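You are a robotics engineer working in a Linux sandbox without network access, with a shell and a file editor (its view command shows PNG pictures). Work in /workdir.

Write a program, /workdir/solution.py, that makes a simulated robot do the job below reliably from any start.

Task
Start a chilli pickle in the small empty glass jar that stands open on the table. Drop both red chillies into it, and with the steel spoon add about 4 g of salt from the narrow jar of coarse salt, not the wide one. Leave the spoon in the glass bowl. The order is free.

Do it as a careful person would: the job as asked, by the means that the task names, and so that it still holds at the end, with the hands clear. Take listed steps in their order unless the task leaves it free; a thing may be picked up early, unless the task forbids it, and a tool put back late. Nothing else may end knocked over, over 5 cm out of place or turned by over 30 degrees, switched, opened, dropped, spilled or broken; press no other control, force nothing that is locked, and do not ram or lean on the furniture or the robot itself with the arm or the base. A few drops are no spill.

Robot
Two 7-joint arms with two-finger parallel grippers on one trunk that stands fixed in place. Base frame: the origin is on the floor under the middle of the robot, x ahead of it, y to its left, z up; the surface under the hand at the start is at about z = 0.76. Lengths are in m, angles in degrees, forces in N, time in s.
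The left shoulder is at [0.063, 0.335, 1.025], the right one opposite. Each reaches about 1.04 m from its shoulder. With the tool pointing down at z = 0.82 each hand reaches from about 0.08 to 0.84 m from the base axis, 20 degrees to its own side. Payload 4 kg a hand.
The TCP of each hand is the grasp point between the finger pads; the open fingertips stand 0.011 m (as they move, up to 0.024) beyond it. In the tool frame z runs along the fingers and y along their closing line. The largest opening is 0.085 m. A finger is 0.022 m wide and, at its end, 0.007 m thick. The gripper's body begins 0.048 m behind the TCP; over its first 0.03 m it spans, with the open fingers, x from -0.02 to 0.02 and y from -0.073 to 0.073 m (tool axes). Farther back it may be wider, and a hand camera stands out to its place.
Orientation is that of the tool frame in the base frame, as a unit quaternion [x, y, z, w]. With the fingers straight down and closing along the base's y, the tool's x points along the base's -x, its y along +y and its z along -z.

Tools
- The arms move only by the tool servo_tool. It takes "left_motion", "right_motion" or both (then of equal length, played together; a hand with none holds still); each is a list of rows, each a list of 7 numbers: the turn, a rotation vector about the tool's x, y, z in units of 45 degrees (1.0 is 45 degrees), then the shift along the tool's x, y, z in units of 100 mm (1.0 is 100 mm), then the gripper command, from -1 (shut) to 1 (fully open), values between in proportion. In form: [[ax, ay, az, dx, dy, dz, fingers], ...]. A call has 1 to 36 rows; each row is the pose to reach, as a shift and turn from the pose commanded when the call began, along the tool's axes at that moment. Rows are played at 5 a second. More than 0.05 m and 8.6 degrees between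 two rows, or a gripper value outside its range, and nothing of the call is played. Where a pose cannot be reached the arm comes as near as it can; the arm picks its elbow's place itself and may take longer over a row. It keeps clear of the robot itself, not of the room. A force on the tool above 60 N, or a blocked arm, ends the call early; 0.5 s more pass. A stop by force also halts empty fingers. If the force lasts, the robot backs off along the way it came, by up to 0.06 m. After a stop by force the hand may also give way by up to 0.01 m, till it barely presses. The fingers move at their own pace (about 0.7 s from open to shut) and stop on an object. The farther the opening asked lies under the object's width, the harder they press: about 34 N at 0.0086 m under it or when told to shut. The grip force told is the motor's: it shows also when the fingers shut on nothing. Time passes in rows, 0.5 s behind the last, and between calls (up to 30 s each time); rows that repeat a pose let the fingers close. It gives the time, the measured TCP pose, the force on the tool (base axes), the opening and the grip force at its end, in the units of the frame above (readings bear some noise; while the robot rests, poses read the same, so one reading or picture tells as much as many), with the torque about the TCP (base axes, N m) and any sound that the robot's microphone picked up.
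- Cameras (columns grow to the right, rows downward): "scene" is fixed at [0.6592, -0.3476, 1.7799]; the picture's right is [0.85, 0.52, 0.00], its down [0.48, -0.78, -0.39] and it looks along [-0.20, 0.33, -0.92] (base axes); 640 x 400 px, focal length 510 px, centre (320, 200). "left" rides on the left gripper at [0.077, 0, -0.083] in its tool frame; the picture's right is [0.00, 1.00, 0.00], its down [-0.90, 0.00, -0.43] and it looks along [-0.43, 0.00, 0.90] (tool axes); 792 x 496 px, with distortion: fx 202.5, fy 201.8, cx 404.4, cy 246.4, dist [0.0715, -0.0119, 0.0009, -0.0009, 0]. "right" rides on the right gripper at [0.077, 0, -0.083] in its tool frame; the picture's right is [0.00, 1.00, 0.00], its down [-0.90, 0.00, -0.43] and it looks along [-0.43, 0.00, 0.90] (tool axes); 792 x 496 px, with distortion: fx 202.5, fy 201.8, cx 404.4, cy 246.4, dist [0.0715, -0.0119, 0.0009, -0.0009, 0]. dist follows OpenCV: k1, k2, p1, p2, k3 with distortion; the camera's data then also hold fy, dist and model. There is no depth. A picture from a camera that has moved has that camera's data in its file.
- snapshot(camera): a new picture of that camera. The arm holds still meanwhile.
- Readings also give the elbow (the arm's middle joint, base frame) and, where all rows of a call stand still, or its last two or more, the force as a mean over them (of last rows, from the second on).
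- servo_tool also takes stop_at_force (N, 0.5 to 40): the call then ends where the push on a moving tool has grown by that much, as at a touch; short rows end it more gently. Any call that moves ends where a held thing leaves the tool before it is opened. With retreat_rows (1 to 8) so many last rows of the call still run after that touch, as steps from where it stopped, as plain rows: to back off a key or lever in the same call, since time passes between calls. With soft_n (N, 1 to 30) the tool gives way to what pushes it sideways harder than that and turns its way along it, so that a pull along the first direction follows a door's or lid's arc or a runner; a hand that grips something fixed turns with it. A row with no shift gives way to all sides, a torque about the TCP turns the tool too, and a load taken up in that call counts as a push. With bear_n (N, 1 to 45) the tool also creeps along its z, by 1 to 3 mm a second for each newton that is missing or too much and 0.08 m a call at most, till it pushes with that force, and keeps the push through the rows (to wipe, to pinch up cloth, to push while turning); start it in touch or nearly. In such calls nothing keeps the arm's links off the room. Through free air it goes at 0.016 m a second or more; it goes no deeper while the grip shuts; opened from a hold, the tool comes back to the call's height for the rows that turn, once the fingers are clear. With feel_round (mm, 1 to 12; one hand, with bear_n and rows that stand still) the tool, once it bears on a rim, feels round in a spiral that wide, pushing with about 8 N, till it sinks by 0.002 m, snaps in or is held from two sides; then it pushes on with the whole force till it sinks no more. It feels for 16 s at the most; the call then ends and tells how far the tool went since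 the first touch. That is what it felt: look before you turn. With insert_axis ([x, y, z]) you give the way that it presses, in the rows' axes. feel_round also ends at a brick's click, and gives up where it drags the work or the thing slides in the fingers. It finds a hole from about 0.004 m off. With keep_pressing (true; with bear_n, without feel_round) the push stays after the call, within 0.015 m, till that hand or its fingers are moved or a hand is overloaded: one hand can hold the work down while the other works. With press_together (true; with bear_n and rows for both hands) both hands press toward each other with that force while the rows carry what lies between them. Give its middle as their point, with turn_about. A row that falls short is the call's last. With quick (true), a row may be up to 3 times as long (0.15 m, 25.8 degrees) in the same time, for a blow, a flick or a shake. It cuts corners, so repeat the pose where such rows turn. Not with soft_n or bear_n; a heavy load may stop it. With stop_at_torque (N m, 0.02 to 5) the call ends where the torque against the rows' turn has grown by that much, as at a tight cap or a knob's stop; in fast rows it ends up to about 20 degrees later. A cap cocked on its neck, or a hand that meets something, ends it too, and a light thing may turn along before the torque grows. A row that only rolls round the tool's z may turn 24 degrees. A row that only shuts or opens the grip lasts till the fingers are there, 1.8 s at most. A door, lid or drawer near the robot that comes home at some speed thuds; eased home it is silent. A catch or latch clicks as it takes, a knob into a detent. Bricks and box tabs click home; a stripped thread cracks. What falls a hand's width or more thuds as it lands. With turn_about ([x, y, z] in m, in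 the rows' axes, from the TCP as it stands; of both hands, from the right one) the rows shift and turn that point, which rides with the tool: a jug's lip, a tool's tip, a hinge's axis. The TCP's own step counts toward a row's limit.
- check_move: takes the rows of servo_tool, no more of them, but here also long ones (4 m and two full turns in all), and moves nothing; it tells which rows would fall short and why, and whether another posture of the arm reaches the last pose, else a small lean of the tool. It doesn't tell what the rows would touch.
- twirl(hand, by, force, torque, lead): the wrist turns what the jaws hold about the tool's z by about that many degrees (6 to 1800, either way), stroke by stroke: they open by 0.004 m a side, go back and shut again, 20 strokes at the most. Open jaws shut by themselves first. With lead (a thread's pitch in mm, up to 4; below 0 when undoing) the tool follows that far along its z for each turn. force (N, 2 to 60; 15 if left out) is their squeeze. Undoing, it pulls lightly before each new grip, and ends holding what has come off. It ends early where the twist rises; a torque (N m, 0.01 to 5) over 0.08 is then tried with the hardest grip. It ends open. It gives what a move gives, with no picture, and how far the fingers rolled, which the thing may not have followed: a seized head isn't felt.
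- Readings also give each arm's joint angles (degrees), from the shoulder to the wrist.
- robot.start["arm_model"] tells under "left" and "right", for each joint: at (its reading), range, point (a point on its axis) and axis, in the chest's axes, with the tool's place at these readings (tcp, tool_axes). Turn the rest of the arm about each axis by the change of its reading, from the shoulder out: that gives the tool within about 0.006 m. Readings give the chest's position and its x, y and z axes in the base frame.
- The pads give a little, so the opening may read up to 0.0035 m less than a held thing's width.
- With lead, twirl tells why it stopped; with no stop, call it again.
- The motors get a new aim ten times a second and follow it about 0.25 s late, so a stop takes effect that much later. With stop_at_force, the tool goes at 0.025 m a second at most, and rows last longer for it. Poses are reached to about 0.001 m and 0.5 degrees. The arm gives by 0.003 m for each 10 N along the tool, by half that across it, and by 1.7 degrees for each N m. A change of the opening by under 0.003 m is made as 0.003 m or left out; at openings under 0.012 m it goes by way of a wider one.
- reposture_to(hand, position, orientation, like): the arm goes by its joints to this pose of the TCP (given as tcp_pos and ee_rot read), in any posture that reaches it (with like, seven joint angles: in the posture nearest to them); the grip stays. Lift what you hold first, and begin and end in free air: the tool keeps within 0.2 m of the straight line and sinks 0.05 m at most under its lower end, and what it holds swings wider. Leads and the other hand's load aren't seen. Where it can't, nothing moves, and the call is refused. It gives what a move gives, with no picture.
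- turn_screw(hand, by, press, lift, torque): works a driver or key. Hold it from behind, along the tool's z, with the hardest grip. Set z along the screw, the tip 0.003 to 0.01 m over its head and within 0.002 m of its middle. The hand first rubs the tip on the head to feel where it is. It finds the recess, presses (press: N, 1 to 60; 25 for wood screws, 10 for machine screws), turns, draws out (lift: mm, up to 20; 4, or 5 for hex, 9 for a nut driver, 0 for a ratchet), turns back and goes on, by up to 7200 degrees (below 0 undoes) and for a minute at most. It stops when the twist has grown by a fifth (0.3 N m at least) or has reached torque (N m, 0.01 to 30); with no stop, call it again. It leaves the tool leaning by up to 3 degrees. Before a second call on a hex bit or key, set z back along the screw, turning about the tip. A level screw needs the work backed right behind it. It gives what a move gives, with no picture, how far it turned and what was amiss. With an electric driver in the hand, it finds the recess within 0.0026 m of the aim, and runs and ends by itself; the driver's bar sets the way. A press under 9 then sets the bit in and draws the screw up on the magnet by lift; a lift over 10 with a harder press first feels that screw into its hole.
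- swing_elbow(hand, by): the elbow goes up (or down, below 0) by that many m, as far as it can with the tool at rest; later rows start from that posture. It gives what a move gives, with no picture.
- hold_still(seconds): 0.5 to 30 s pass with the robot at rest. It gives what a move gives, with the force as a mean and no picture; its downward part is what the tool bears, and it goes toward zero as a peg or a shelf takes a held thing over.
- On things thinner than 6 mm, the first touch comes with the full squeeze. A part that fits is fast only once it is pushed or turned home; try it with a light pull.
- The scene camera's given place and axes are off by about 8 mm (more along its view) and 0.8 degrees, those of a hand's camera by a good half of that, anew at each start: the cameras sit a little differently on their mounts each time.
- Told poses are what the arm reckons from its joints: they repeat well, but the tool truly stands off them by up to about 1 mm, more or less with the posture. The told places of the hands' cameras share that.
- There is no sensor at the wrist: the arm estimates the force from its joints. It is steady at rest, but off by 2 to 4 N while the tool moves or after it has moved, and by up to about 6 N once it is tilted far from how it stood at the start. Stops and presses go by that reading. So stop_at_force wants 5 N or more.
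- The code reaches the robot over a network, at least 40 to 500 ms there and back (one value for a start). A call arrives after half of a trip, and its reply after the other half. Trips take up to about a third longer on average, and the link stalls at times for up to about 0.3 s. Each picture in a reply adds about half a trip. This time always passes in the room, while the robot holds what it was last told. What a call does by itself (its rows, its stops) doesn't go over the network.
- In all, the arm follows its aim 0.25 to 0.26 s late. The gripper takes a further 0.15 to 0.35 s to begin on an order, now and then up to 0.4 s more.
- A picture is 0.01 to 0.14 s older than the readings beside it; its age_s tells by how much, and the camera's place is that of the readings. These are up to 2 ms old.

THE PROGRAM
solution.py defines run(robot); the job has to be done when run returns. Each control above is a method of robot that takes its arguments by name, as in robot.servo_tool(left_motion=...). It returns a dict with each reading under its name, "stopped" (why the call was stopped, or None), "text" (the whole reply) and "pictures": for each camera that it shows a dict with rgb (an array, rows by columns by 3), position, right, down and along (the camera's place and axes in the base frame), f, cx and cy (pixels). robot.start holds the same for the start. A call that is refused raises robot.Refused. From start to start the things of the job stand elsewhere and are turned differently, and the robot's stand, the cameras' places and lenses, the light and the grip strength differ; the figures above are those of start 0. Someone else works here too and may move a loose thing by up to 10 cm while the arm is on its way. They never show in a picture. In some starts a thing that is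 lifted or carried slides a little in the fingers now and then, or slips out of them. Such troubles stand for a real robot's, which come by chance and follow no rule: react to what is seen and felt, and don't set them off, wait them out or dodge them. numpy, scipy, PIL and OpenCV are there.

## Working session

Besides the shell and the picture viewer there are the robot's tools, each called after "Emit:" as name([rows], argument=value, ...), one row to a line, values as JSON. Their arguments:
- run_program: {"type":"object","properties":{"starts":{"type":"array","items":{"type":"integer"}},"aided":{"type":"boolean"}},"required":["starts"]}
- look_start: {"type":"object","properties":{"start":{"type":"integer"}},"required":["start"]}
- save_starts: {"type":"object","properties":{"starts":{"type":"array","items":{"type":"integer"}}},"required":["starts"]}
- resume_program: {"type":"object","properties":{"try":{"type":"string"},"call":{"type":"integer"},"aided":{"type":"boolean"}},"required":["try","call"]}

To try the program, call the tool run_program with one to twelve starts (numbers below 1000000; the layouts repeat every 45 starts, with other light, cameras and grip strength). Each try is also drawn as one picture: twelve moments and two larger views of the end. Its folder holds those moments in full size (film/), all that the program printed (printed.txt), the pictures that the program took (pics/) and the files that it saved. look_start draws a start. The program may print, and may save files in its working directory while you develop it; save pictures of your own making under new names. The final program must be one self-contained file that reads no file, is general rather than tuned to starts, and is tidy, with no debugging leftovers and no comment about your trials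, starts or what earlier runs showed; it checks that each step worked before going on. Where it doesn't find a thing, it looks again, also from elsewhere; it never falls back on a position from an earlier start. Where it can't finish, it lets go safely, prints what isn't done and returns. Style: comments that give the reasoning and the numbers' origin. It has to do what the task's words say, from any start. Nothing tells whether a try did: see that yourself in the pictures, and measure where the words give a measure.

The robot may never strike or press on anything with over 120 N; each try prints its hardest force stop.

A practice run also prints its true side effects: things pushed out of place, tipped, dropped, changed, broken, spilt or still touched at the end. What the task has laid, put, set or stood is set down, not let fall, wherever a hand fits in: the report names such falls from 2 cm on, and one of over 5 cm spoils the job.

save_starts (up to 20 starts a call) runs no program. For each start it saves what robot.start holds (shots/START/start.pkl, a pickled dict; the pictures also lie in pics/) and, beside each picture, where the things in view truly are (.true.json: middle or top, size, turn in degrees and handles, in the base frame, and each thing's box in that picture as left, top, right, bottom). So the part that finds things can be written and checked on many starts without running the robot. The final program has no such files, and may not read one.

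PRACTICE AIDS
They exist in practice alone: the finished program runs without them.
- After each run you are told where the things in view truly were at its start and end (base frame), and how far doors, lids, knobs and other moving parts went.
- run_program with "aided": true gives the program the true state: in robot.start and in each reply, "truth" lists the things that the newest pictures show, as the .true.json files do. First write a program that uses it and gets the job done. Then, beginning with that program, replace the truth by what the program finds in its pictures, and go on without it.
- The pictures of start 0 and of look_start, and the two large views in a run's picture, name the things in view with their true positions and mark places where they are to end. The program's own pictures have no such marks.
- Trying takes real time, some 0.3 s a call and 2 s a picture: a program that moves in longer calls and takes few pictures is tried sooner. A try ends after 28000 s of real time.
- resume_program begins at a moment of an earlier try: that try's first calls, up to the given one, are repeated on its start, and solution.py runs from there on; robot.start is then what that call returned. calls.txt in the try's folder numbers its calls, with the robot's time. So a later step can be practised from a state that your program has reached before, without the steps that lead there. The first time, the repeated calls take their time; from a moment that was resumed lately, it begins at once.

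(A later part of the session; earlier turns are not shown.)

Emit:
run_program(starts=[23,5,20,47,18,4,13,17], aided=true)

```text
start 23: the program ran to its end; ended at 98 s after 62 calls; force stops 0; side effects: none; picture: runs/024_start23/film.png
truly, at the start (base frame, m): chilli middle [0.425, -0.104, 0.763], turned -167.0 degrees; empty jar middle [0.792, -0.021, 0.819], turned 154.0 degrees; chilli middle [0.289, -0.267, 0.764], turned 60.0 degrees; spoon middle [0.683, 0.16, 0.8], turned 13.0 degrees; salt jar middle [0.965, 0.308, 0.821], turned -42.0 degrees; glass bowl middle [0.638, 0.158, 0.787], turned -90.0 degrees; candle middle [0.49, 0.165, 0.782], turned -90.0 degrees; ginger slice middle [0.504, 0.047, 0.773], turned -170.0 degrees; chilli middle [0.509, -0.203, 0.764], turned -90.0 degrees; turmeric slice middle [0.497, -0.114, 0.767], turned 50.0 degrees; ginger slice middle [0.502, 0.048, 0.768], turned -90.0 degrees; turmeric slice middle [0.519, -0.097, 0.773], turned -170.0 degrees; turmeric slice middle [0.526, -0.122, 0.769], turned -20.0 degrees; blue saucer middle [0.515, -0.105, 0.769], turned -90.0 degrees; chilli middle [0.509, -0.273, 0.763], turned -95.0 degrees; turmeric slice middle [0.517, -0.1, 0.768], turned -90.0 degrees
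truly, at the end (base frame, m): chilli middle [0.425, -0.104, 0.763], turned -167.0 degrees; empty jar middle [0.787, -0.002, 0.819], turned 151.0 degrees; spoon middle [0.683, 0.16, 0.8], turned 13.0 degrees; salt jar middle [0.965, 0.308, 0.821], turned -42.0 degrees; glass bowl middle [0.638, 0.158, 0.787], turned -90.0 degrees; leafy twig middle [0.634, 0.082, 0.766], turned -90.0 degrees; turmeric end middle [0.928, -0.055, 0.765], turned -90.0 degrees; steel bowl middle [0.83, 0.445, 0.815], turned -90.0 degrees; red pepper spike middle [0.745, -0.2, 0.77], turned -90.0 degrees; chopping board middle [0.887, -0.173, 0.764], turned -92.0 degrees; clay cup middle [0.725, 0.455, 0.78], turned -90.0 degrees; chopstick middle [0.893, -0.186, 0.77], turned -128.0 degrees; chopstick middle [0.85, -0.215, 0.77], turned -131.0 degrees; ginger slice middle [0.533, 0.04, 0.768], turned 120.0 degrees; ginger slice middle [0.527, 0.009, 0.767], turned 50.0 degrees; lemon wedge middle [0.582, 0.381, 0.77], turned -100.0 degrees

start 5: the program ran to its end; ended at 75 s after 46 calls; force stops 0; side effects: none; picture: runs/024_start5/film.png
truly, at the start (base frame, m): chilli middle [0.331, -0.124, 0.763], turned -177.0 degrees; empty jar middle [0.87, -0.073, 0.819], turned 153.0 degrees; chilli middle [0.391, -0.39, 0.764], turned -154.0 degrees; spoon middle [0.733, 0.11, 0.8], turned 13.0 degrees; salt jar middle [0.818, 0.228, 0.821], turned 152.0 degrees; glass bowl middle [0.688, 0.108, 0.787], turned -90.0 degrees; candle middle [0.54, 0.115, 0.782], turned -90.0 degrees; ginger slice middle [0.554, -0.002, 0.773], turned -170.0 degrees; ginger slice middle [0.552, -0.002, 0.768], turned -90.0 degrees; lemon wedge middle [0.571, 0.332, 0.77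], turned -85.0 degrees; ginger slice middle [0.549, -0.031, 0.768], turned -20.0 degrees; white saucer middle [0.565, -0.02, 0.769], turned -90.0 degrees; ginger slice middle [0.583, -0.01, 0.768], turned 120.0 degrees; lemon wedge middle [0.602, 0.331, 0.771], turned -88.0 degrees; ginger slice middle [0.577, -0.041, 0.767], turned 50.0 degrees; lemon wedge middle [0.572, 0.377, 0.77], turned -98.0 degrees
truly, at the end (base frame, m): chilli middle [0.331, -0.124, 0.763], turned -177.0 degrees; empty jar middle [0.881, -0.086, 0.819], turned 153.0 degrees; chilli middle [0.391, -0.39, 0.764], turned -154.0 degrees; spoon middle [0.733, 0.11, 0.8], turned 13.0 degrees; salt jar middle [0.818, 0.228, 0.821], turned 152.0 degrees; glass bowl middle [0.688, 0.108, 0.787], turned -90.0 degrees; turmeric end middle [0.978, -0.105, 0.765], turned -90.0 degrees; steel bowl middle [0.88, 0.395, 0.815], turned -90.0 degrees; chopping board middle [0.937, -0.222, 0.764], turned -92.0 degrees; red pepper spike middle [0.795, -0.249, 0.77], turned -90.0 degrees; clay cup middle [0.775, 0.405, 0.78], turned -90.0 degrees; chopstick middle [0.943, -0.236, 0.77], turned -128.0 degrees; lemon wedge middle [0.632, 0.332, 0.77], turned -100.0 degrees; chopstick middle [0.9, -0.265, 0.77], turned -131.0 degrees; orange lid middle [1.122, -0.222, 0.889], turned -104.0 degrees; green pepper spike middle [1.022, -0.24, 0.774], turned -90.0 degrees

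start 20: the program ran to its end; ended at 174 s after 161 calls; force stops 0; side effects: none; picture: runs/024_start20/film.png
truly, at the start (base frame, m): chilli middle [0.441, 0.059, 0.763], turned 166.0 degrees; empty jar middle [0.832, 0.019, 0.819], turned 5.0 degrees; chilli middle [0.319, 0.082, 0.764], turned 139.0 degrees; spoon middle [0.733, 0.21, 0.8], turned 13.0 degrees; salt jar middle [0.97, 0.126, 0.821], turned 171.0 degrees; glass bowl middle [0.688, 0.208, 0.787], turned -90.0 degrees; chilli middle [0.559, -0.153, 0.764], turned -90.0 degrees; turmeric slice middle [0.547, -0.064, 0.767], turned 50.0 degrees; chilli middle [0.559, -0.223, 0.763], turned -95.0 degrees; turmeric slice middle [0.569, -0.047, 0.773], turned -170.0 degrees; turmeric slice middle [0.576, -0.072, 0.769], turned -20.0 degrees; blue saucer middle [0.565, -0.055, 0.769], turned -90.0 degrees; turmeric slice middle [0.567, -0.05, 0.768], turned -90.0 degrees; turmeric slice middle [0.552, -0.03, 0.768], turned 120.0 degrees; chilli middle [0.558, -0.285, 0.763], turned -89.0 degrees; candle middle [0.54, 0.215, 0.782], turned -90.0 degrees
truly, at the end (base frame, m): chilli middle [0.441, 0.059, 0.763], turned 166.0 degrees; empty jar middle [0.804, 0.017, 0.819], turned -25.0 degrees; chilli middle [0.319, 0.082, 0.764], turned 139.0 degrees; spoon middle [0.733, 0.21, 0.8], turned 13.0 degrees; salt jar middle [0.97, 0.126, 0.821], turned 171.0 degrees; glass bowl middle [0.688, 0.208, 0.787], turned -90.0 degrees; leafy twig middle [0.684, 0.132, 0.766], turned -90.0 degrees; chilli middle [0.558, -0.285, 0.763], turned -89.0 degrees; red pepper spike middle [0.795, -0.15, 0.77], turned -90.0 degrees; chilli middle [0.559, -0.223, 0.763], turned -95.0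 degrees; turmeric root middle [0.559, -0.384, 0.768], turned -90.0 degrees; turmeric end middle [0.978, -0.005, 0.765], turned -90.0 degrees; chilli middle [0.559, -0.153, 0.764], turned -90.0 degrees; ginger slice middle [0.577, 0.059, 0.767], turned 50.0 degrees; ginger slice middle [0.583, 0.09, 0.768], turned 120.0 degrees; garlic bulb middle [0.716, -0.315, 0.771], turned 35.0 degrees
Trying again: the empty jar slipped out of the left hand.
Trying again: the left hand did not get hold of the empty jar.

start 47: the program ran to its end; ended at 98 s after 60 calls; force stops 0; side effects: none; picture: runs/024_start47/film.png
truly, at the start (base frame, m): chilli middle [0.373, -0.046, 0.763], turned -18.0 degrees; empty jar middle [0.686, -0.063, 0.819], turned 106.0 degrees; chilli middle [0.266, -0.33, 0.764], turned -121.0 degrees; spoon middle [0.683, 0.11, 0.8], turned 13.0 degrees; salt jar middle [0.926, 0.122, 0.821], turned 40.0 degrees; glass bowl middle [0.638, 0.108, 0.787], turned -90.0 degrees; candle middle [0.49, 0.115, 0.782], turned -90.0 degrees; ginger slice middle [0.504, -0.003, 0.773], turned -170.0 degrees; ginger slice middle [0.502, -0.002, 0.768], turned -90.0 degrees; ginger slice middle [0.533, -0.01, 0.768], turned 120.0 degrees; white saucer middle [0.515, -0.02, 0.769], turned -90.0 degrees; ginger slice middle [0.499, -0.031, 0.768], turned -20.0 degrees; lemon wedge middle [0.521, 0.331, 0.77], turned -85.0 degrees; lemon wedge middle [0.552, 0.331, 0.771], turned -88.0 degrees; ginger slice middle [0.527, -0.041, 0.767], turned 50.0 degrees; leafy twig middle [0.634, 0.032, 0.766], turned -90.0 degrees
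truly, at the end (base frame, m): chilli middle [0.373, -0.046, 0.763], turned -18.0 degrees; empty jar middle [0.64, -0.128, 0.819], turned 89.0 degrees; chilli middle [0.266, -0.33, 0.764], turned -121.0 degrees; spoon middle [0.683, 0.11, 0.8], turned 13.0 degrees; salt jar middle [0.926, 0.122, 0.821], turned 40.0 degrees; glass bowl middle [0.638, 0.108, 0.787], turned -90.0 degrees; turmeric slice middle [0.519, -0.147, 0.773], turned -170.0 degrees; turmeric slice middle [0.526, -0.172, 0.769], turned -20.0 degrees; turmeric slice middle [0.517, -0.15, 0.768], turned -90.0 degrees; blue saucer middle [0.515, -0.155, 0.769], turned -90.0 degrees; turmeric slice middle [0.502, -0.13, 0.768], turned 120.0 degrees; turmeric slice middle [0.497, -0.164, 0.767], turned 50.0 degrees; steel bowl middle [0.83, 0.395, 0.815], turned -90.0 degrees; ginger slice middle [0.527, -0.041, 0.767], turned 50.0 degrees; ginger slice middle [0.533, -0.01, 0.768], turned 120.0 degrees; ginger slice middle [0.499, -0.031, 0.768], turned -20.0 degrees

start 18: the program ran to its end; ended at 198 s after 139 calls; force stops 0; side effects: none; picture: runs/024_start18/film.png
truly, at the start (base frame, m): chilli middle [0.618, -0.205, 0.763], turned -62.0 degrees; empty jar middle [0.996, 0.13, 0.819], turned -10.0 degrees; chilli middle [0.835, -0.459, 0.764], turned 97.0 degrees; spoon middle [0.794, 0.172, 0.8], turned 58.0 degrees; salt jar middle [1.008, 0.481, 0.821], turned 98.0 degrees; glass bowl middle [0.764, 0.139, 0.787], turned -45.0 degrees; lemon wedge middle [0.491, 0.247, 0.77], turned -53.0 degrees; lemon wedge middle [0.523, 0.214, 0.77], turned -40.0 degrees; lemon wedge middle [0.511, 0.271, 0.771], turned -46.0 degrees; lemon wedge middle [0.545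, 0.236, 0.771], turned -43.0 degrees; steel plate middle [0.52, 0.244, 0.77], turned -45.0 degrees; lemon wedge middle [0.531, 0.291, 0.77], turned -38.0 degrees; lemon wedge middle [0.566, 0.257, 0.77], turned -55.0 degrees
truly, at the end (base frame, m): chilli middle [0.618, -0.205, 0.763], turned -62.0 degrees; empty jar middle [1.019, 0.12, 0.819], turned -12.0 degrees; chilli middle [0.835, -0.459, 0.764], turned 97.0 degrees; spoon middle [0.794, 0.172, 0.8], turned 58.0 degrees; salt jar middle [1.008, 0.481, 0.821], turned 98.0 degrees; glass bowl middle [0.764, 0.139, 0.787], turned -45.0 degrees; turmeric end middle [1.119, 0.193, 0.765], turned -45.0 degrees; red pepper spike middle [1.092, -0.038, 0.77], turned -45.0 degrees; chopping board middle [1.173, 0.081, 0.764], turned -47.0 degrees; leafy twig middle [0.814, 0.082, 0.766], turned -45.0 degrees; chopstick middle [1.187, 0.076, 0.77], turned -83.0 degrees; chopstick middle [1.178, 0.025, 0.77], turned -86.0 degrees; candle middle [0.654, 0.039, 0.782], turned -45.0 degrees; green pepper spike middle [1.246, 0.129, 0.774], turned -45.0 degrees; orange lid middle [1.304, 0.212, 0.889], turned -59.0 degrees; ginger slice middle [0.772, -0.019, 0.768], turned 165.0 degrees
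Trying again: the left hand was stopped (None).
Trying again: the left hand was stopped (None).

start 4: the program ran to its end; ended at 310 s after 239 calls; force stops 0; side effects: none; picture: runs/024_start4/film.png
truly, at the start (base frame, m): chilli middle [0.252, -0.004, 0.763], turned 149.0 degrees; empty jar middle [0.664, 0.085, 0.819], turned 146.0 degrees; chilli middle [0.261, -0.267, 0.764], turned -72.0 degrees; spoon middle [0.683, 0.26, 0.8], turned 13.0 degrees; salt jar middle [0.982, 0.264, 0.821], turned -75.0 degrees; glass bowl middle [0.638, 0.258, 0.787], turned -90.0 degrees; candle middle [0.49, 0.265, 0.782], turned -90.0 degrees; chilli middle [0.509, -0.103, 0.764], turned -90.0 degrees; turmeric slice middle [0.497, -0.014, 0.767], turned 50.0 degrees; ginger slice middle [0.504, 0.147, 0.773], turned -170.0 degrees; turmeric slice middle [0.519, 0.003, 0.773], turned -170.0 degrees; ginger slice middle [0.502, 0.148, 0.768], turned -90.0 degrees; turmeric slice middle [0.526, -0.022, 0.769], turned -20.0 degrees; chilli middle [0.509, -0.173, 0.763], turned -95.0 degrees; turmeric slice middle [0.502, 0.02, 0.768], turned 120.0 degrees; blue saucer middle [0.515, -0.005, 0.769], turned -90.0 degrees
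truly, at the end (base frame, m): chilli middle [0.252, -0.004, 0.763], turned 149.0 degrees; empty jar middle [0.72, 0.044, 0.819], turned 159.0 degrees; chilli middle [0.261, -0.267, 0.764], turned -72.0 degrees; spoon middle [0.683, 0.26, 0.8], turned 13.0 degrees; salt jar middle [0.982, 0.264, 0.821], turned -75.0 degrees; glass bowl middle [0.638, 0.258, 0.787], turned -90.0 degrees; red pepper spike middle [0.745, -0.1, 0.77], turned -90.0 degrees; leafy twig middle [0.632, 0.186, 0.766], turned -86.0 degrees; turmeric slice middle [0.519, 0.003, 0.773], turned -170.0 degrees; garlic bulb middle [0.656, -0.299, 0.772], turned -127.0 degrees; turmeric root middle [0.509, -0.334, 0.768], turned -90.0 degrees; ginger slice middle [0.527, 0.109, 0.767], turned 50.0 degrees; garlic bulb middle [0.666, -0.265, 0.771], turned 35.0 degrees; turmeric slice middle [0.526, -0.022, 0.769], turned -20.0 degrees; chilli middle [0.508, -0.235, 0.763], turned -89.0 degrees; turmeric slice middle [0.517, 0.0, 0.768], turned -90.0 degrees
Trying again: the empty jar slipped out of the left hand.

start 13: the program ran to its end; ended at 69 s after 40 calls; force stops 0; side effects: none; picture: runs/024_start13/film.png
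truly, at the start (base frame, m): chilli middle [0.24, -0.205, 0.763], turned 161.0 degrees; empty jar middle [0.878, 0.015, 0.819], turned -70.0 degrees; chilli middle [0.406, -0.355, 0.764], turned -51.0 degrees; spoon middle [0.683, 0.16, 0.8], turned 13.0 degrees; salt jar middle [0.8, 0.282, 0.821], turned -108.0 degrees; glass bowl middle [0.638, 0.158, 0.787], turned -90.0 degrees; candle middle [0.49, 0.165, 0.782], turned -90.0 degrees; ginger slice middle [0.504, 0.047, 0.773], turned -170.0 degrees; ginger slice middle [0.502, 0.048, 0.768], turned -90.0 degrees; ginger slice middle [0.499, 0.019, 0.768], turned -20.0 degrees; ginger slice middle [0.533, 0.04, 0.768], turned 120.0 degrees; white saucer middle [0.515, 0.03, 0.769], turned -90.0 degrees; ginger slice middle [0.527, 0.009, 0.767], turned 50.0 degrees; leafy twig middle [0.634, 0.082, 0.766], turned -90.0 degrees; lemon wedge middle [0.521, 0.381, 0.77], turned -85.0 degrees; lemon wedge middle [0.552, 0.381, 0.771], turned -88.0 degrees
truly, at the end (base frame, m): empty jar middle [0.877, 0.013, 0.819], turned -70.0 degrees; chilli middle [0.406, -0.355, 0.764], turned -51.0 degrees; spoon middle [0.683, 0.16, 0.8], turned 13.0 degrees; salt jar middle [0.8, 0.282, 0.821], turned -108.0 degrees; glass bowl middle [0.638, 0.158, 0.787], turned -90.0 degrees; turmeric end middle [0.928, -0.055, 0.765], turned -90.0 degrees; red pepper spike middle [0.745, -0.2, 0.77], turned -90.0 degrees; turmeric slice middle [0.526, -0.122, 0.769], turned -20.0 degrees; chopstick middle [0.85, -0.215, 0.77], turned -131.0 degrees; turmeric slice middle [0.519, -0.097, 0.773], turned -170.0 degrees; chopping board middle [0.887, -0.173, 0.764], turned -92.0 degrees; turmeric slice middle [0.517, -0.1, 0.768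], turned -90.0 degrees; orange lid middle [1.072, -0.172, 0.889], turned -104.0 degrees; blue saucer middle [0.515, -0.105, 0.769], turned -90.0 degrees; garlic bulb middle [0.666, -0.365, 0.771], turned 35.0 degrees; chopstick middle [0.893, -0.186, 0.77], turned -128.0 degrees

start 17: the program ran to its end; ended at 75 s after 55 calls; force stops 0; side effects: none; picture: runs/024_start17/film.png
truly, at the start (base frame, m): chilli middle [0.36, -0.044, 0.763], turned -49.0 degrees; empty jar middle [0.81, 0.071, 0.819], turned 17.0 degrees; chilli middle [0.25, -0.128, 0.764], turned -75.0 degrees; spoon middle [0.683, 0.21, 0.8], turned 13.0 degrees; salt jar middle [0.855, 0.375, 0.821], turned -159.0 degrees; glass bowl middle [0.638, 0.208, 0.787], turned -90.0 degrees; candle middle [0.49, 0.215, 0.782], turned -90.0 degrees; ginger slice middle [0.504, 0.097, 0.773], turned -170.0 degrees; ginger slice middle [0.502, 0.098, 0.768], turned -90.0 degrees; ginger slice middle [0.499, 0.069, 0.768], turned -20.0 degrees; white saucer middle [0.515, 0.08, 0.769], turned -90.0 degrees; ginger slice middle [0.533, 0.09, 0.768], turned 120.0 degrees; lemon wedge middle [0.521, 0.431, 0.77], turned -85.0 degrees; turmeric slice middle [0.497, -0.064, 0.767], turned 50.0 degrees; turmeric slice middle [0.519, -0.047, 0.773], turned -170.0 degrees; ginger slice middle [0.527, 0.059, 0.767], turned 50.0 degrees
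truly, at the end (base frame, m): chilli middle [0.36, -0.044, 0.763], turned -49.0 degrees; empty jar middle [0.781, 0.063, 0.819], turned 12.0 degrees; chilli middle [0.25, -0.128, 0.764], turned -75.0 degrees; spoon middle [0.683, 0.21, 0.8], turned 13.0 degrees; salt jar middle [0.855, 0.375, 0.821], turned -159.0 degrees; glass bowl middle [0.638, 0.208, 0.787], turned -90.0 degrees; red pepper spike middle [0.745, -0.15, 0.77], turned -90.0 degrees; leafy twig middle [0.634, 0.132, 0.766], turned -90.0 degrees; garlic bulb middle [0.666, -0.315, 0.771], turned 35.0 degrees; chopstick middle [0.85, -0.165, 0.77], turned -131.0 degrees; turmeric end middle [0.928, -0.005, 0.765], turned -90.0 degrees; garlic bulb middle [0.692, -0.342, 0.772], turned -156.0 degrees; garlic bulb middle [0.73, -0.335, 0.771], turned 7.0 degrees; red lid middle [0.787, -0.337, 0.784], turned -82.0 degrees; garlic bulb middle [0.656, -0.349, 0.772], turned -127.0 degrees; chilli middle [0.509, -0.153, 0.764], turned -90.0 degrees
```

```bash
cd /workdir; for s in 23 5 47 13 17 20; do echo "=== $s"; grep -v -E "      pic|cand|spoon \[|^salt jar|^glass bowl" runs/024_start$s/log.txt | cut -c1-300; done
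```

```text
=== 23
empty jar [ 0.7925 -0.021   0.878 ] 0.59
STEP look_around 17.6
   check empty jar [ 0.7927 -0.021   0.878 ] [ 0.0003 -0.      0.    ] 0.79 dip 67 [[0.792, -0.021, 0.819]]
   grains [[-74.0, -34.0], [-73.0, -4.0], [-52.0, -1.0], [-45.0, -12.0], [11.0, -16.0], [12.0, 39.0], [29.0, 3.0], [36.0, -66.0], [36.0, -14.0], [54.0, -64.0], [86.0, 6.0]] [[0.792, -0.021, 0.819]]
   check empty jar [ 0.7926 -0.0211  0.878 ] [-0.0002 -0.0001  0.    ] 0.73 dip 87 [[0.792, -0.021, 0.819]]
   check empty jar [ 0.793  -0.0212  0.878 ] [ 0.0004 -0.0001  0.    ] 0.73 dip 85 [[0.792, -0.021, 0.819]]
   grasp right empty jar 0.0703 21.4 [-2.6, -1.1, -1.1] 48.6
   hover 0 [ 1. -0.] seen [[-49.0, -1.0], [11.0, 38.0], [32.0, -15.0], [35.0, -2.0]] stitches 0 clean 0 [-6. 21.] [[0.784, -0.032, 0.835]]
   hover 0 [-6. 21.] seen [[33.0, -13.0], [36.0, -0.0]] stitches 0 clean 0 [-6. 21.] [[0.777, -0.011, 0.835]]
   set None [-1.1, 0.1, 0.6] 0.0010065807604254795
   hover 1 [-6. 21.] seen [[18.0, 42.0], [31.0, -14.0], [32.0, -13.0], [36.0, 0.0]] stitches 0 clean 0 [-6. 21.] [[0.778, -0.011, 0.836]]
   set None [-0.7, -1.0, -1.3] 0.0011065807604254685
   hover 2 [-6. 21.] seen [[33.0, -13.0], [36.0, -0.0]] stitches 0 clean 60 [-6. 21.] [[0.777, -0.011, 0.836]]
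   set None [-2.7, -0.4, -0.6] 0.0010065807604254795
   check empty jar [ 0.7873 -0.0016  0.878 ] [ 0.0006 -0.0023  0.    ] 0.78 dip 87 [[0.787, -0.002, 0.819]]
   check empty jar [ 0.7873 -0.0017  0.878 ] [ 0. -0.  0.] 0.76 dip 87 [[0.787, -0.002, 0.819]]
STEP clear_footing 88.8
   later [[0.787, -0.002, 0.819]] [ 0.792 -0.021  0.878]
   later [[0.787, -0.002, 0.819]] [ 0.792 -0.021  0.878]
=== 5
empty jar [ 0.8709 -0.0737  0.878 ] 0.53
STEP look_around 16.9
   check empty jar [ 0.8706 -0.0735  0.878 ] [-0.0003  0.0002  0.    ] 0.76 dip 67 [[0.87, -0.073, 0.819]]
   grains [[-80.0, 1.0], [-75.0, -10.0], [-20.0, 61.0], [-18.0, -15.0], [-15.0, 42.0], [0.0, 6.0], [8.0, -64.0], [9.0, -13.0], [25.0, -62.0], [55.0, 8.0]] [[0.87, -0.073, 0.819]]
   check empty jar [ 0.8703 -0.0738  0.878 ] [-0.0003 -0.0003  0.    ] 0.63 dip 87 [[0.87, -0.073, 0.819]]
   check empty jar [ 0.8705 -0.0734  0.878 ] [0.0002 0.0004 0.    ] 0.64 dip 86 [[0.87, -0.073, 0.819]]
   grasp right empty jar 0.0715 20.8 [2.0, 0.0, 0.3] 44.9
   hover 0 [-0.  0.] seen [[-41.0, -4.0], [-41.0, 2.0], [-15.0, 40.0], [-5.0, 37.0], [53.0, 7.0]] stitches 0 clean 30 [ 6. -9.] [[0.86, -0.084, 0.836]]
   hover 0 [ 6. -9.] seen [[-16.0, 40.0], [-5.0, 32.0], [6.0, -61.0], [23.0, -59.0], [37.0, 36.0], [54.0, 7.0]] stitches 0 clean 14 [ 12. -12.] [[0.867, -0.093, 0.836]]
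   set None [0.8, 0.3, -0.1] 0.0007065807604255125
   check empty jar [ 0.8817 -0.0869  0.878 ] [-0.0013 -0.0013  0.    ] 0.62 dip 87 [[0.881, -0.086, 0.819]]
   check empty jar [ 0.8818 -0.0867  0.878 ] [0.     0.0002 0.    ] 0.57 dip 87 [[0.881, -0.086, 0.819]]
STEP clear_footing 66.3
   later [[0.881, -0.086, 0.819]] [ 0.871 -0.074  0.878]
   later [[0.881, -0.086, 0.819]] [ 0.871 -0.074  0.878]
=== 47
empty jar [ 0.6863 -0.0628  0.878 ] 0.58
STEP look_around 17.9
   check empty jar [ 0.6905 -0.067   0.878 ] [ 0.0042 -0.0042  0.    ] 0.06 dip 68 [[0.627, -0.125, 0.819]]
   wider [ 0.7305 -0.0276  0.878 ] 0.16
   again empty jar [ 0.4063 -0.3428  0.    ] 0.0 [[0.632, -0.127, 0.819]]
   again empty jar [ 0.6387 -0.1278  0.    ] 0.19 [[0.64, -0.128, 0.819]]
   again empty jar [ 0.6396 -0.1269  0.    ] 0.5 [[0.64, -0.127, 0.819]]
   SOMEONE moved empty jar [-0.047 -0.064  0.   ]
   check empty jar [ 0.6463 -0.1276  0.878 ] [ 0.0067 -0.0004  0.    ] 0.79 dip 68 [[0.646, -0.128, 0.819]]
   check empty jar [ 0.6474 -0.1278  0.878 ] [ 0.0011 -0.0002  0.    ] 0.77 dip 66 [[0.647, -0.128, 0.819]]
   grains [[41.0, -42.0], [78.0, -28.0]] [[0.654, -0.13, 0.819]]
   check empty jar [ 0.6588 -0.1319  0.878 ] [ 0.0114 -0.0041  0.    ] 0.1 dip 86 [[0.663, -0.132, 0.819]]
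   wider [ 0.6624 -0.1314  0.878 ] 0.67
   check empty jar [ 0.664  -0.1319  0.878 ] [ 0.0017 -0.0005  0.    ] 0.72 dip 82 [[0.664, -0.132, 0.819]]
   check empty jar [ 0.6709 -0.1329  0.878 ] [ 0.0069 -0.0011  0.    ] 0.71 dip 87 [[0.671, -0.134, 0.819]]
   check empty jar [ 0.6717 -0.133   0.878 ] [ 0.0008 -0.      0.    ] 0.71 dip 88 [[0.671, -0.134, 0.819]]
   grasp right empty jar 0.0712 36.6 [-3.2, -2.5, 3.7] 62.2
   hover 0 [32. -6.] seen [[40.0, -16.0], [82.0, -27.0]] stitches 0 clean 215 [-6.  0.] [[0.669, -0.143, 0.836]]
   hover 0 [-6.  0.] seen [] stitches 0 clean 215 [-6.  0.] [[0.631, -0.137, 0.836]]
   set None [-1.3, -1.7, 2.2] 0.0008065807604255015
   check empty jar [ 0.6396 -0.1284  0.878 ] [ 0.0063 -0.0013  0.    ] 0.65 dip 87 [[0.64, -0.128, 0.819]]
   check empty jar [ 0.6394 -0.1281  0.878 ] [-0.0002  0.0004  0.    ] 0.69 dip 85 [[0.64, -0.128, 0.819]]
   check empty jar [ 0.6397 -0.1285  0.878 ] [ 0.0003 -0.0004  0.    ] 0.65 dip 85 [[0.64, -0.128, 0.819]]
STEP clear_footing 87.7
   later [[0.64, -0.128, 0.819]] [ 0.64  -0.127  0.878]
   later [[0.64, -0.128, 0.819]] [ 0.64  -0.127  0.878]
=== 13
empty jar [0.8775 0.0143 0.878 ] 0.53
STEP look_around 16.3
   check empty jar [0.8777 0.0152 0.878 ] [0.0002 0.0009 0.    ] 0.8 dip 67 [[0.878, 0.015, 0.819]]
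   grains [[-73.0, 5.0], [-57.0, -33.0], [-49.0, -51.0], [0.0, -30.0]] [[0.878, 0.015, 0.819]]
   check empty jar [0.877  0.0151 0.878 ] [-0.0007 -0.0001  0.    ] 0.79 dip 85 [[0.878, 0.015, 0.819]]
   check empty jar [0.8777 0.0152 0.878 ] [0.0007 0.0001 0.    ] 0.74 dip 89 [[0.878, 0.015, 0.819]]
   grasp left empty jar 0.0708 31.8 [-0.4, -0.9, 1.2] 44.4
   hover 0 [0. 1.] seen [] stitches 0 clean 343 [0. 0.] [[0.864, 0.012, 0.836]]
   set None [-0.5, -0.9, 0.4] 6.580760425478616e-06
   check empty jar [0.8766 0.0131 0.878 ] [-0.0008 -0.0007  0.    ] 0.79 dip 86 [[0.877, 0.013, 0.819]]
   check empty jar [0.8767 0.0131 0.878 ] [ 0.0001 -0.      0.    ] 0.77 dip 86 [[0.877, 0.013, 0.819]]
STEP clear_footing 60.7
   later [[0.877, 0.013, 0.819]] [0.878 0.014 0.878]
   later [[0.877, 0.013, 0.819]] [0.878 0.014 0.878]
=== 17
empty jar [0.81   0.0701 0.878 ] 0.58
STEP look_around 15.2
   check empty jar [0.8099 0.0704 0.878 ] [-0.0001  0.0004  0.    ] 0.76 dip 67 [[0.81, 0.071, 0.819]]
   grains [[-70.0, -43.0], [-64.0, -54.0], [-14.0, 59.0], [-7.0, -57.0], [-5.0, -0.0], [18.0, -55.0]] [[0.81, 0.071, 0.819]]
   check empty jar [0.8096 0.0699 0.878 ] [-0.0003 -0.0005  0.    ] 0.7 dip 84 [[0.81, 0.071, 0.819]]
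   check empty jar [0.8098 0.0701 0.878 ] [0.0002 0.0001 0.    ] 0.66 dip 88 [[0.81, 0.071, 0.819]]
   grasp left empty jar 0.0722 23.7 [0.2, -0.5, -0.9] 41.1
   hover 0 [-0. -0.] seen [[19.0, 9.0]] stitches 0 clean 36 [-24. -12.] [[0.797, 0.069, 0.834]]
   hover 0 [-24. -12.] seen [[-9.0, -55.0], [9.0, -40.0]] stitches 0 clean 30 [-27.  -3.] [[0.773, 0.058, 0.834]]
   hover 0 [-27.  -3.] seen [[9.0, -39.0], [15.0, 9.0]] stitches 0 clean 15 [-30.  -9.] [[0.77, 0.066, 0.834]]
   LATE left 0.0039 0.4 54.3
   set None [-1.7, 0.7, 1.8] 0.0029065807604254923
   LATE left 0.0032 0.2 56.1
   LATE left 0.0068 0.7 60.9
   check empty jar [0.7803 0.0621 0.878 ] [-0.0006  0.0012  0.    ] 0.72 dip 84 [[0.781, 0.063, 0.819]]
   check empty jar [0.7804 0.0618 0.878 ] [ 0.0001 -0.0003  0.    ] 0.69 dip 84 [[0.781, 0.063, 0.819]]
STEP clear_footing 66.7
   later [[0.781, 0.063, 0.819]] [0.81  0.07  0.878]
   later [[0.781, 0.063, 0.819]] [0.81  0.07  0.878]
=== 20
empty jar [0.8317 0.0186 0.878 ] 0.46
STEP look_around 15.7
   check empty jar [0.8317 0.0182 0.878 ] [ 0.     -0.0004  0.    ] 0.77 dip 67 [[0.832, 0.019, 0.819]]
   grains [[-65.0, -24.0], [-63.0, 7.0], [-36.0, -1.0], [20.0, -6.0], [23.0, 53.0], [44.0, -4.0], [46.0, -55.0]] [[0.832, 0.019, 0.819]]
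   check empty jar [0.8319 0.0192 0.878 ] [0.0002 0.001  0.    ] 0.73 dip 84 [[0.832, 0.019, 0.819]]
   check empty jar [0.832  0.0188 0.878 ] [ 0.0001 -0.0004  0.    ] 0.75 dip 89 [[0.832, 0.019, 0.819]]
   grasp left empty jar 0.0704 36.1 [1.1, 0.6, 0.7] 41.9
   hover 0 [0. 0.] seen [[-43.0, 9.0], [-1.0, -0.0], [21.0, 49.0], [44.0, -5.0]] stitches 0 clean 0 [ -3. -15.] [[0.818, 0.016, 0.836]]
   hover 0 [ -3. -15.] seen [[-43.0, 10.0], [-0.0, 0.0], [5.0, -15.0], [37.0, 13.0], [43.0, -5.0]] stitches 0 clean 0 [ -3. -15.] [[0.815, 0.002, 0.836]]
   set None [0.9, 0.9, 1.8] 0.0002065807604254566
   hover 1 [ -3. -15.] seen [[-44.0, 10.0], [-33.0, 7.0], [-16.0, -14.0], [37.0, 13.0], [43.0, -5.0]] stitches 0 clean 0 [ -3. -15.] [[0.814, 0.001, 0.836]]
   set None [0.6, -0.4, 0.3] 0.0005065807604255346
   hover 2 [ -3. -15.] seen [[-43.0, 11.0], [37.0, 13.0], [43.0, -5.0]] stitches 0 clean 33 [ -3. -15.] [[0.814, 0.002, 0.836]]
   set None [0.4, -0.5, 0.4] 0.0001065807604254676
   check empty jar [0.8304 0.0018 0.878 ] [ 0.0016 -0.0016  0.    ] 0.79 dip 85 [[0.83, 0.002, 0.819]]
   check empty jar [0.8348 0.0115 0.878 ] [0.0045 0.0097 0.    ] 0.01 dip 84 [[0.816, 0.013, 0.819]]
   wider [0.8151 0.0136 0.878 ] 0.77
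   check empty jar [0.8156 0.0139 0.878 ] [0.0005 0.0004 0.    ] 0.78 dip 88 [[0.817, 0.014, 0.82]]
   check empty jar [0.8229 0.0097 0.878 ] [ 0.0073 -0.0042  0.    ] 0.77 dip 67 [[0.821, 0.007, 0.82]]
   check empty jar [0.8228 0.0115 0.878 ] [-0.0001  0.0018  0.    ] 0.77 dip 64 [[0.821, 0.01, 0.82]]
   check empty jar [0.8345 0.0155 0.878 ] [0.0117 0.004  0.    ] 0.03 dip 84 [[0.813, 0.045, 0.819]]
   wider [0.8125 0.0459 0.878 ] 0.72
   check empty jar [0.8137 0.0441 0.878 ] [ 0.0012 -0.0017  0.    ] 0.7 dip 82 [[0.815, 0.046, 0.82]]
   check empty jar [0.8189 0.0399 0.878 ] [ 0.0052 -0.0043  0.    ] 0.77 dip 89 [[0.817, 0.041, 0.82]]
   check empty jar [0.816  0.0425 0.878 ] [-0.0029  0.0026  0.    ] 0.73 dip 86 [[0.817, 0.043, 0.82]]
   grasp left empty jar 0.0676 34.5 [1.8, 0.5, 2.2] 85.6
MISHAP the empty jar slipped out of the left hand 92.0 None [array([0.793, 0.05 , 1.015]), array([ 0.68, -0.17,  1.02])]
   check empty jar [0.8143 0.0517 0.878 ] [-0.0016  0.0106  0.    ] 0.07 dip 67 [[0.8, 0.044, 0.819]]
   wider [0.8011 0.0442 0.878 ] 0.75
   check empty jar [0.8001 0.0444 0.878 ] [-0.001   0.0002  0.    ] 0.76 dip 72 [[0.799, 0.044, 0.82]]
   grains [[-39.0, -20.0], [-36.0, 34.0], [-33.0, -50.0], [51.0, -21.0], [53.0, 29.0], [75.0, -10.0], [79.0, -31.0]] [[0.798, 0.048, 0.82]]
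   check empty jar [ 0.7477 -0.008   0.878 ] [-0.0524 -0.0524  0.    ] 0.0 dip 84 [[0.785, 0.043, 0.82]]
   wider [0.7833 0.0472 0.878 ] 0.72
   check empty jar [0.7862 0.0388 0.878 ] [ 0.0029 -0.0084  0.    ] 0.76 dip 88 [[0.787, 0.036, 0.82]]
   check empty jar [0.7902 0.0317 0.878 ] [ 0.004  -0.0072  0.    ] 0.72 dip 86 [[0.792, 0.031, 0.82]]
   check empty jar [0.7983 0.0363 0.878 ] [0.0081 0.0047 0.    ] 0.74 dip 89 [[0.796, 0.036, 0.82]]
   check empty jar [0.797 0.037 0.878] [-0.0014  0.0007  0.    ] 0.73 dip 85 [[0.799, 0.035, 0.82]]
   LATE left 0.0063 0.6 106.2
   LATE left 0.0076 0.7 109.4
   grasp left empty jar 0.0068 37.0 [0.4, -0.3, -0.2] 110.5
MISHAP the left hand did not get hold of the empty jar 113.7 None [array([0.757, 0.054, 0.932]), array([ 0.68, -0.17,  1.02])]
   check empty jar [0.7988 0.026  0.878 ] [ 0.0018 -0.011   0.    ] 0.04 dip 67 [[0.79, 0.01, 0.819]]
   wider [0.794  0.0098 0.878 ] 0.76
   check empty jar [0.7921 0.0072 0.878 ] [-0.0019 -0.0026  0.    ] 0.74 dip 63 [[0.789, 0.008, 0.82]]
   grains [[-30.0, 72.0], [-17.0, -63.0], [-16.0, -87.0], [-12.0, 60.0], [83.0, 27.0], [87.0, 7.0]] [[0.783, 0.012, 0.82]]
   check empty jar [0.7856 0.009  0.878 ] [-0.0065  0.0018  0.    ] 0.7 dip 89 [[0.786, 0.01, 0.82]]
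   check empty jar [0.7852 0.0107 0.878 ] [-0.0004  0.0017  0.    ] 0.76 dip 88 [[0.786, 0.012, 0.82]]
   check empty jar [0.7774 0.0174 0.878 ] [-0.0078  0.0066  0.    ] 0.64 dip 88 [[0.778, 0.018, 0.82]]
   check empty jar [0.7776 0.0188 0.878 ] [0.0002 0.0015 0.    ] 0.62 dip 84 [[0.777, 0.018, 0.82]]
   check empty jar [0.7665 0.0106 0.878 ] [-0.0111 -0.0082  0.    ] 0.16 dip 68 [[0.77, 0.001, 0.819]]
   wider [0.7703 0.0031 0.878 ] 0.76
   check empty jar [0.7701 0.002  0.878 ] [-0.0001 -0.001   0.    ] 0.69 dip 67 [[0.771, 0.0, 0.82]]
   check empty jar [0.7814 0.0033 0.878 ] [0.0113 0.0013 0.    ] 0.73 dip 84 [[0.782, 0.004, 0.819]]
   check empty jar [0.7813 0.0041 0.878 ] [-0.0001  0.0009  0.    ] 0.7 dip 81 [[0.783, 0.004, 0.819]]
   check empty jar [0.776 0.011 0.878] [-0.0053  0.0068  0.    ] 0.74 dip 89 [[0.777, 0.011, 0.82]]
   check empty jar [0.7768 0.0076 0.878 ] [ 0.0008 -0.0034  0.    ] 0.74 dip 87 [[0.778, 0.011, 0.82]]
   grasp left empty jar 0.0701 36.9 [0.2, -1.2, 0.7] 142.0
   hover 0 [-55. -11.] seen [[-69.0, -34.0]] stitches 0 clean 65 [-24.  -3.] [[0.759, 0.008, 0.836]]
   hover 0 [-24.  -3.] seen [[-51.0, 46.0]] stitches 0 clean 57 [-24.  -3.] [[0.79, 0.016, 0.836]]
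   set None [-0.6, 1.3, -0.1] 0.0015065807604254244
   check empty jar [0.8036 0.0174 0.878 ] [-0.0046  0.0014  0.    ] 0.79 dip 84 [[0.804, 0.017, 0.819]]
   check empty jar [0.8035 0.0175 0.878 ] [-0.0001  0.0001  0.    ] 0.73 dip 86 [[0.804, 0.017, 0.819]]
   check empty jar [0.8037 0.0173 0.878 ] [ 0.0001 -0.0002  0.    ] 0.76 dip 86 [[0.804, 0.017, 0.819]]
STEP clear_footing 160.7
   elbow right [0.098 0.212 0.077] [-40.  33. -14. 112. -79.  70. 141.] (np.float64(0.0007211102550927493), np.float64(0.23063959644855556)) 166.5
   later [[0.804, 0.017, 0.819]] [0.832 0.019 0.878]
   later [[0.804, 0.017, 0.819]] [0.832 0.019 0.878]
```

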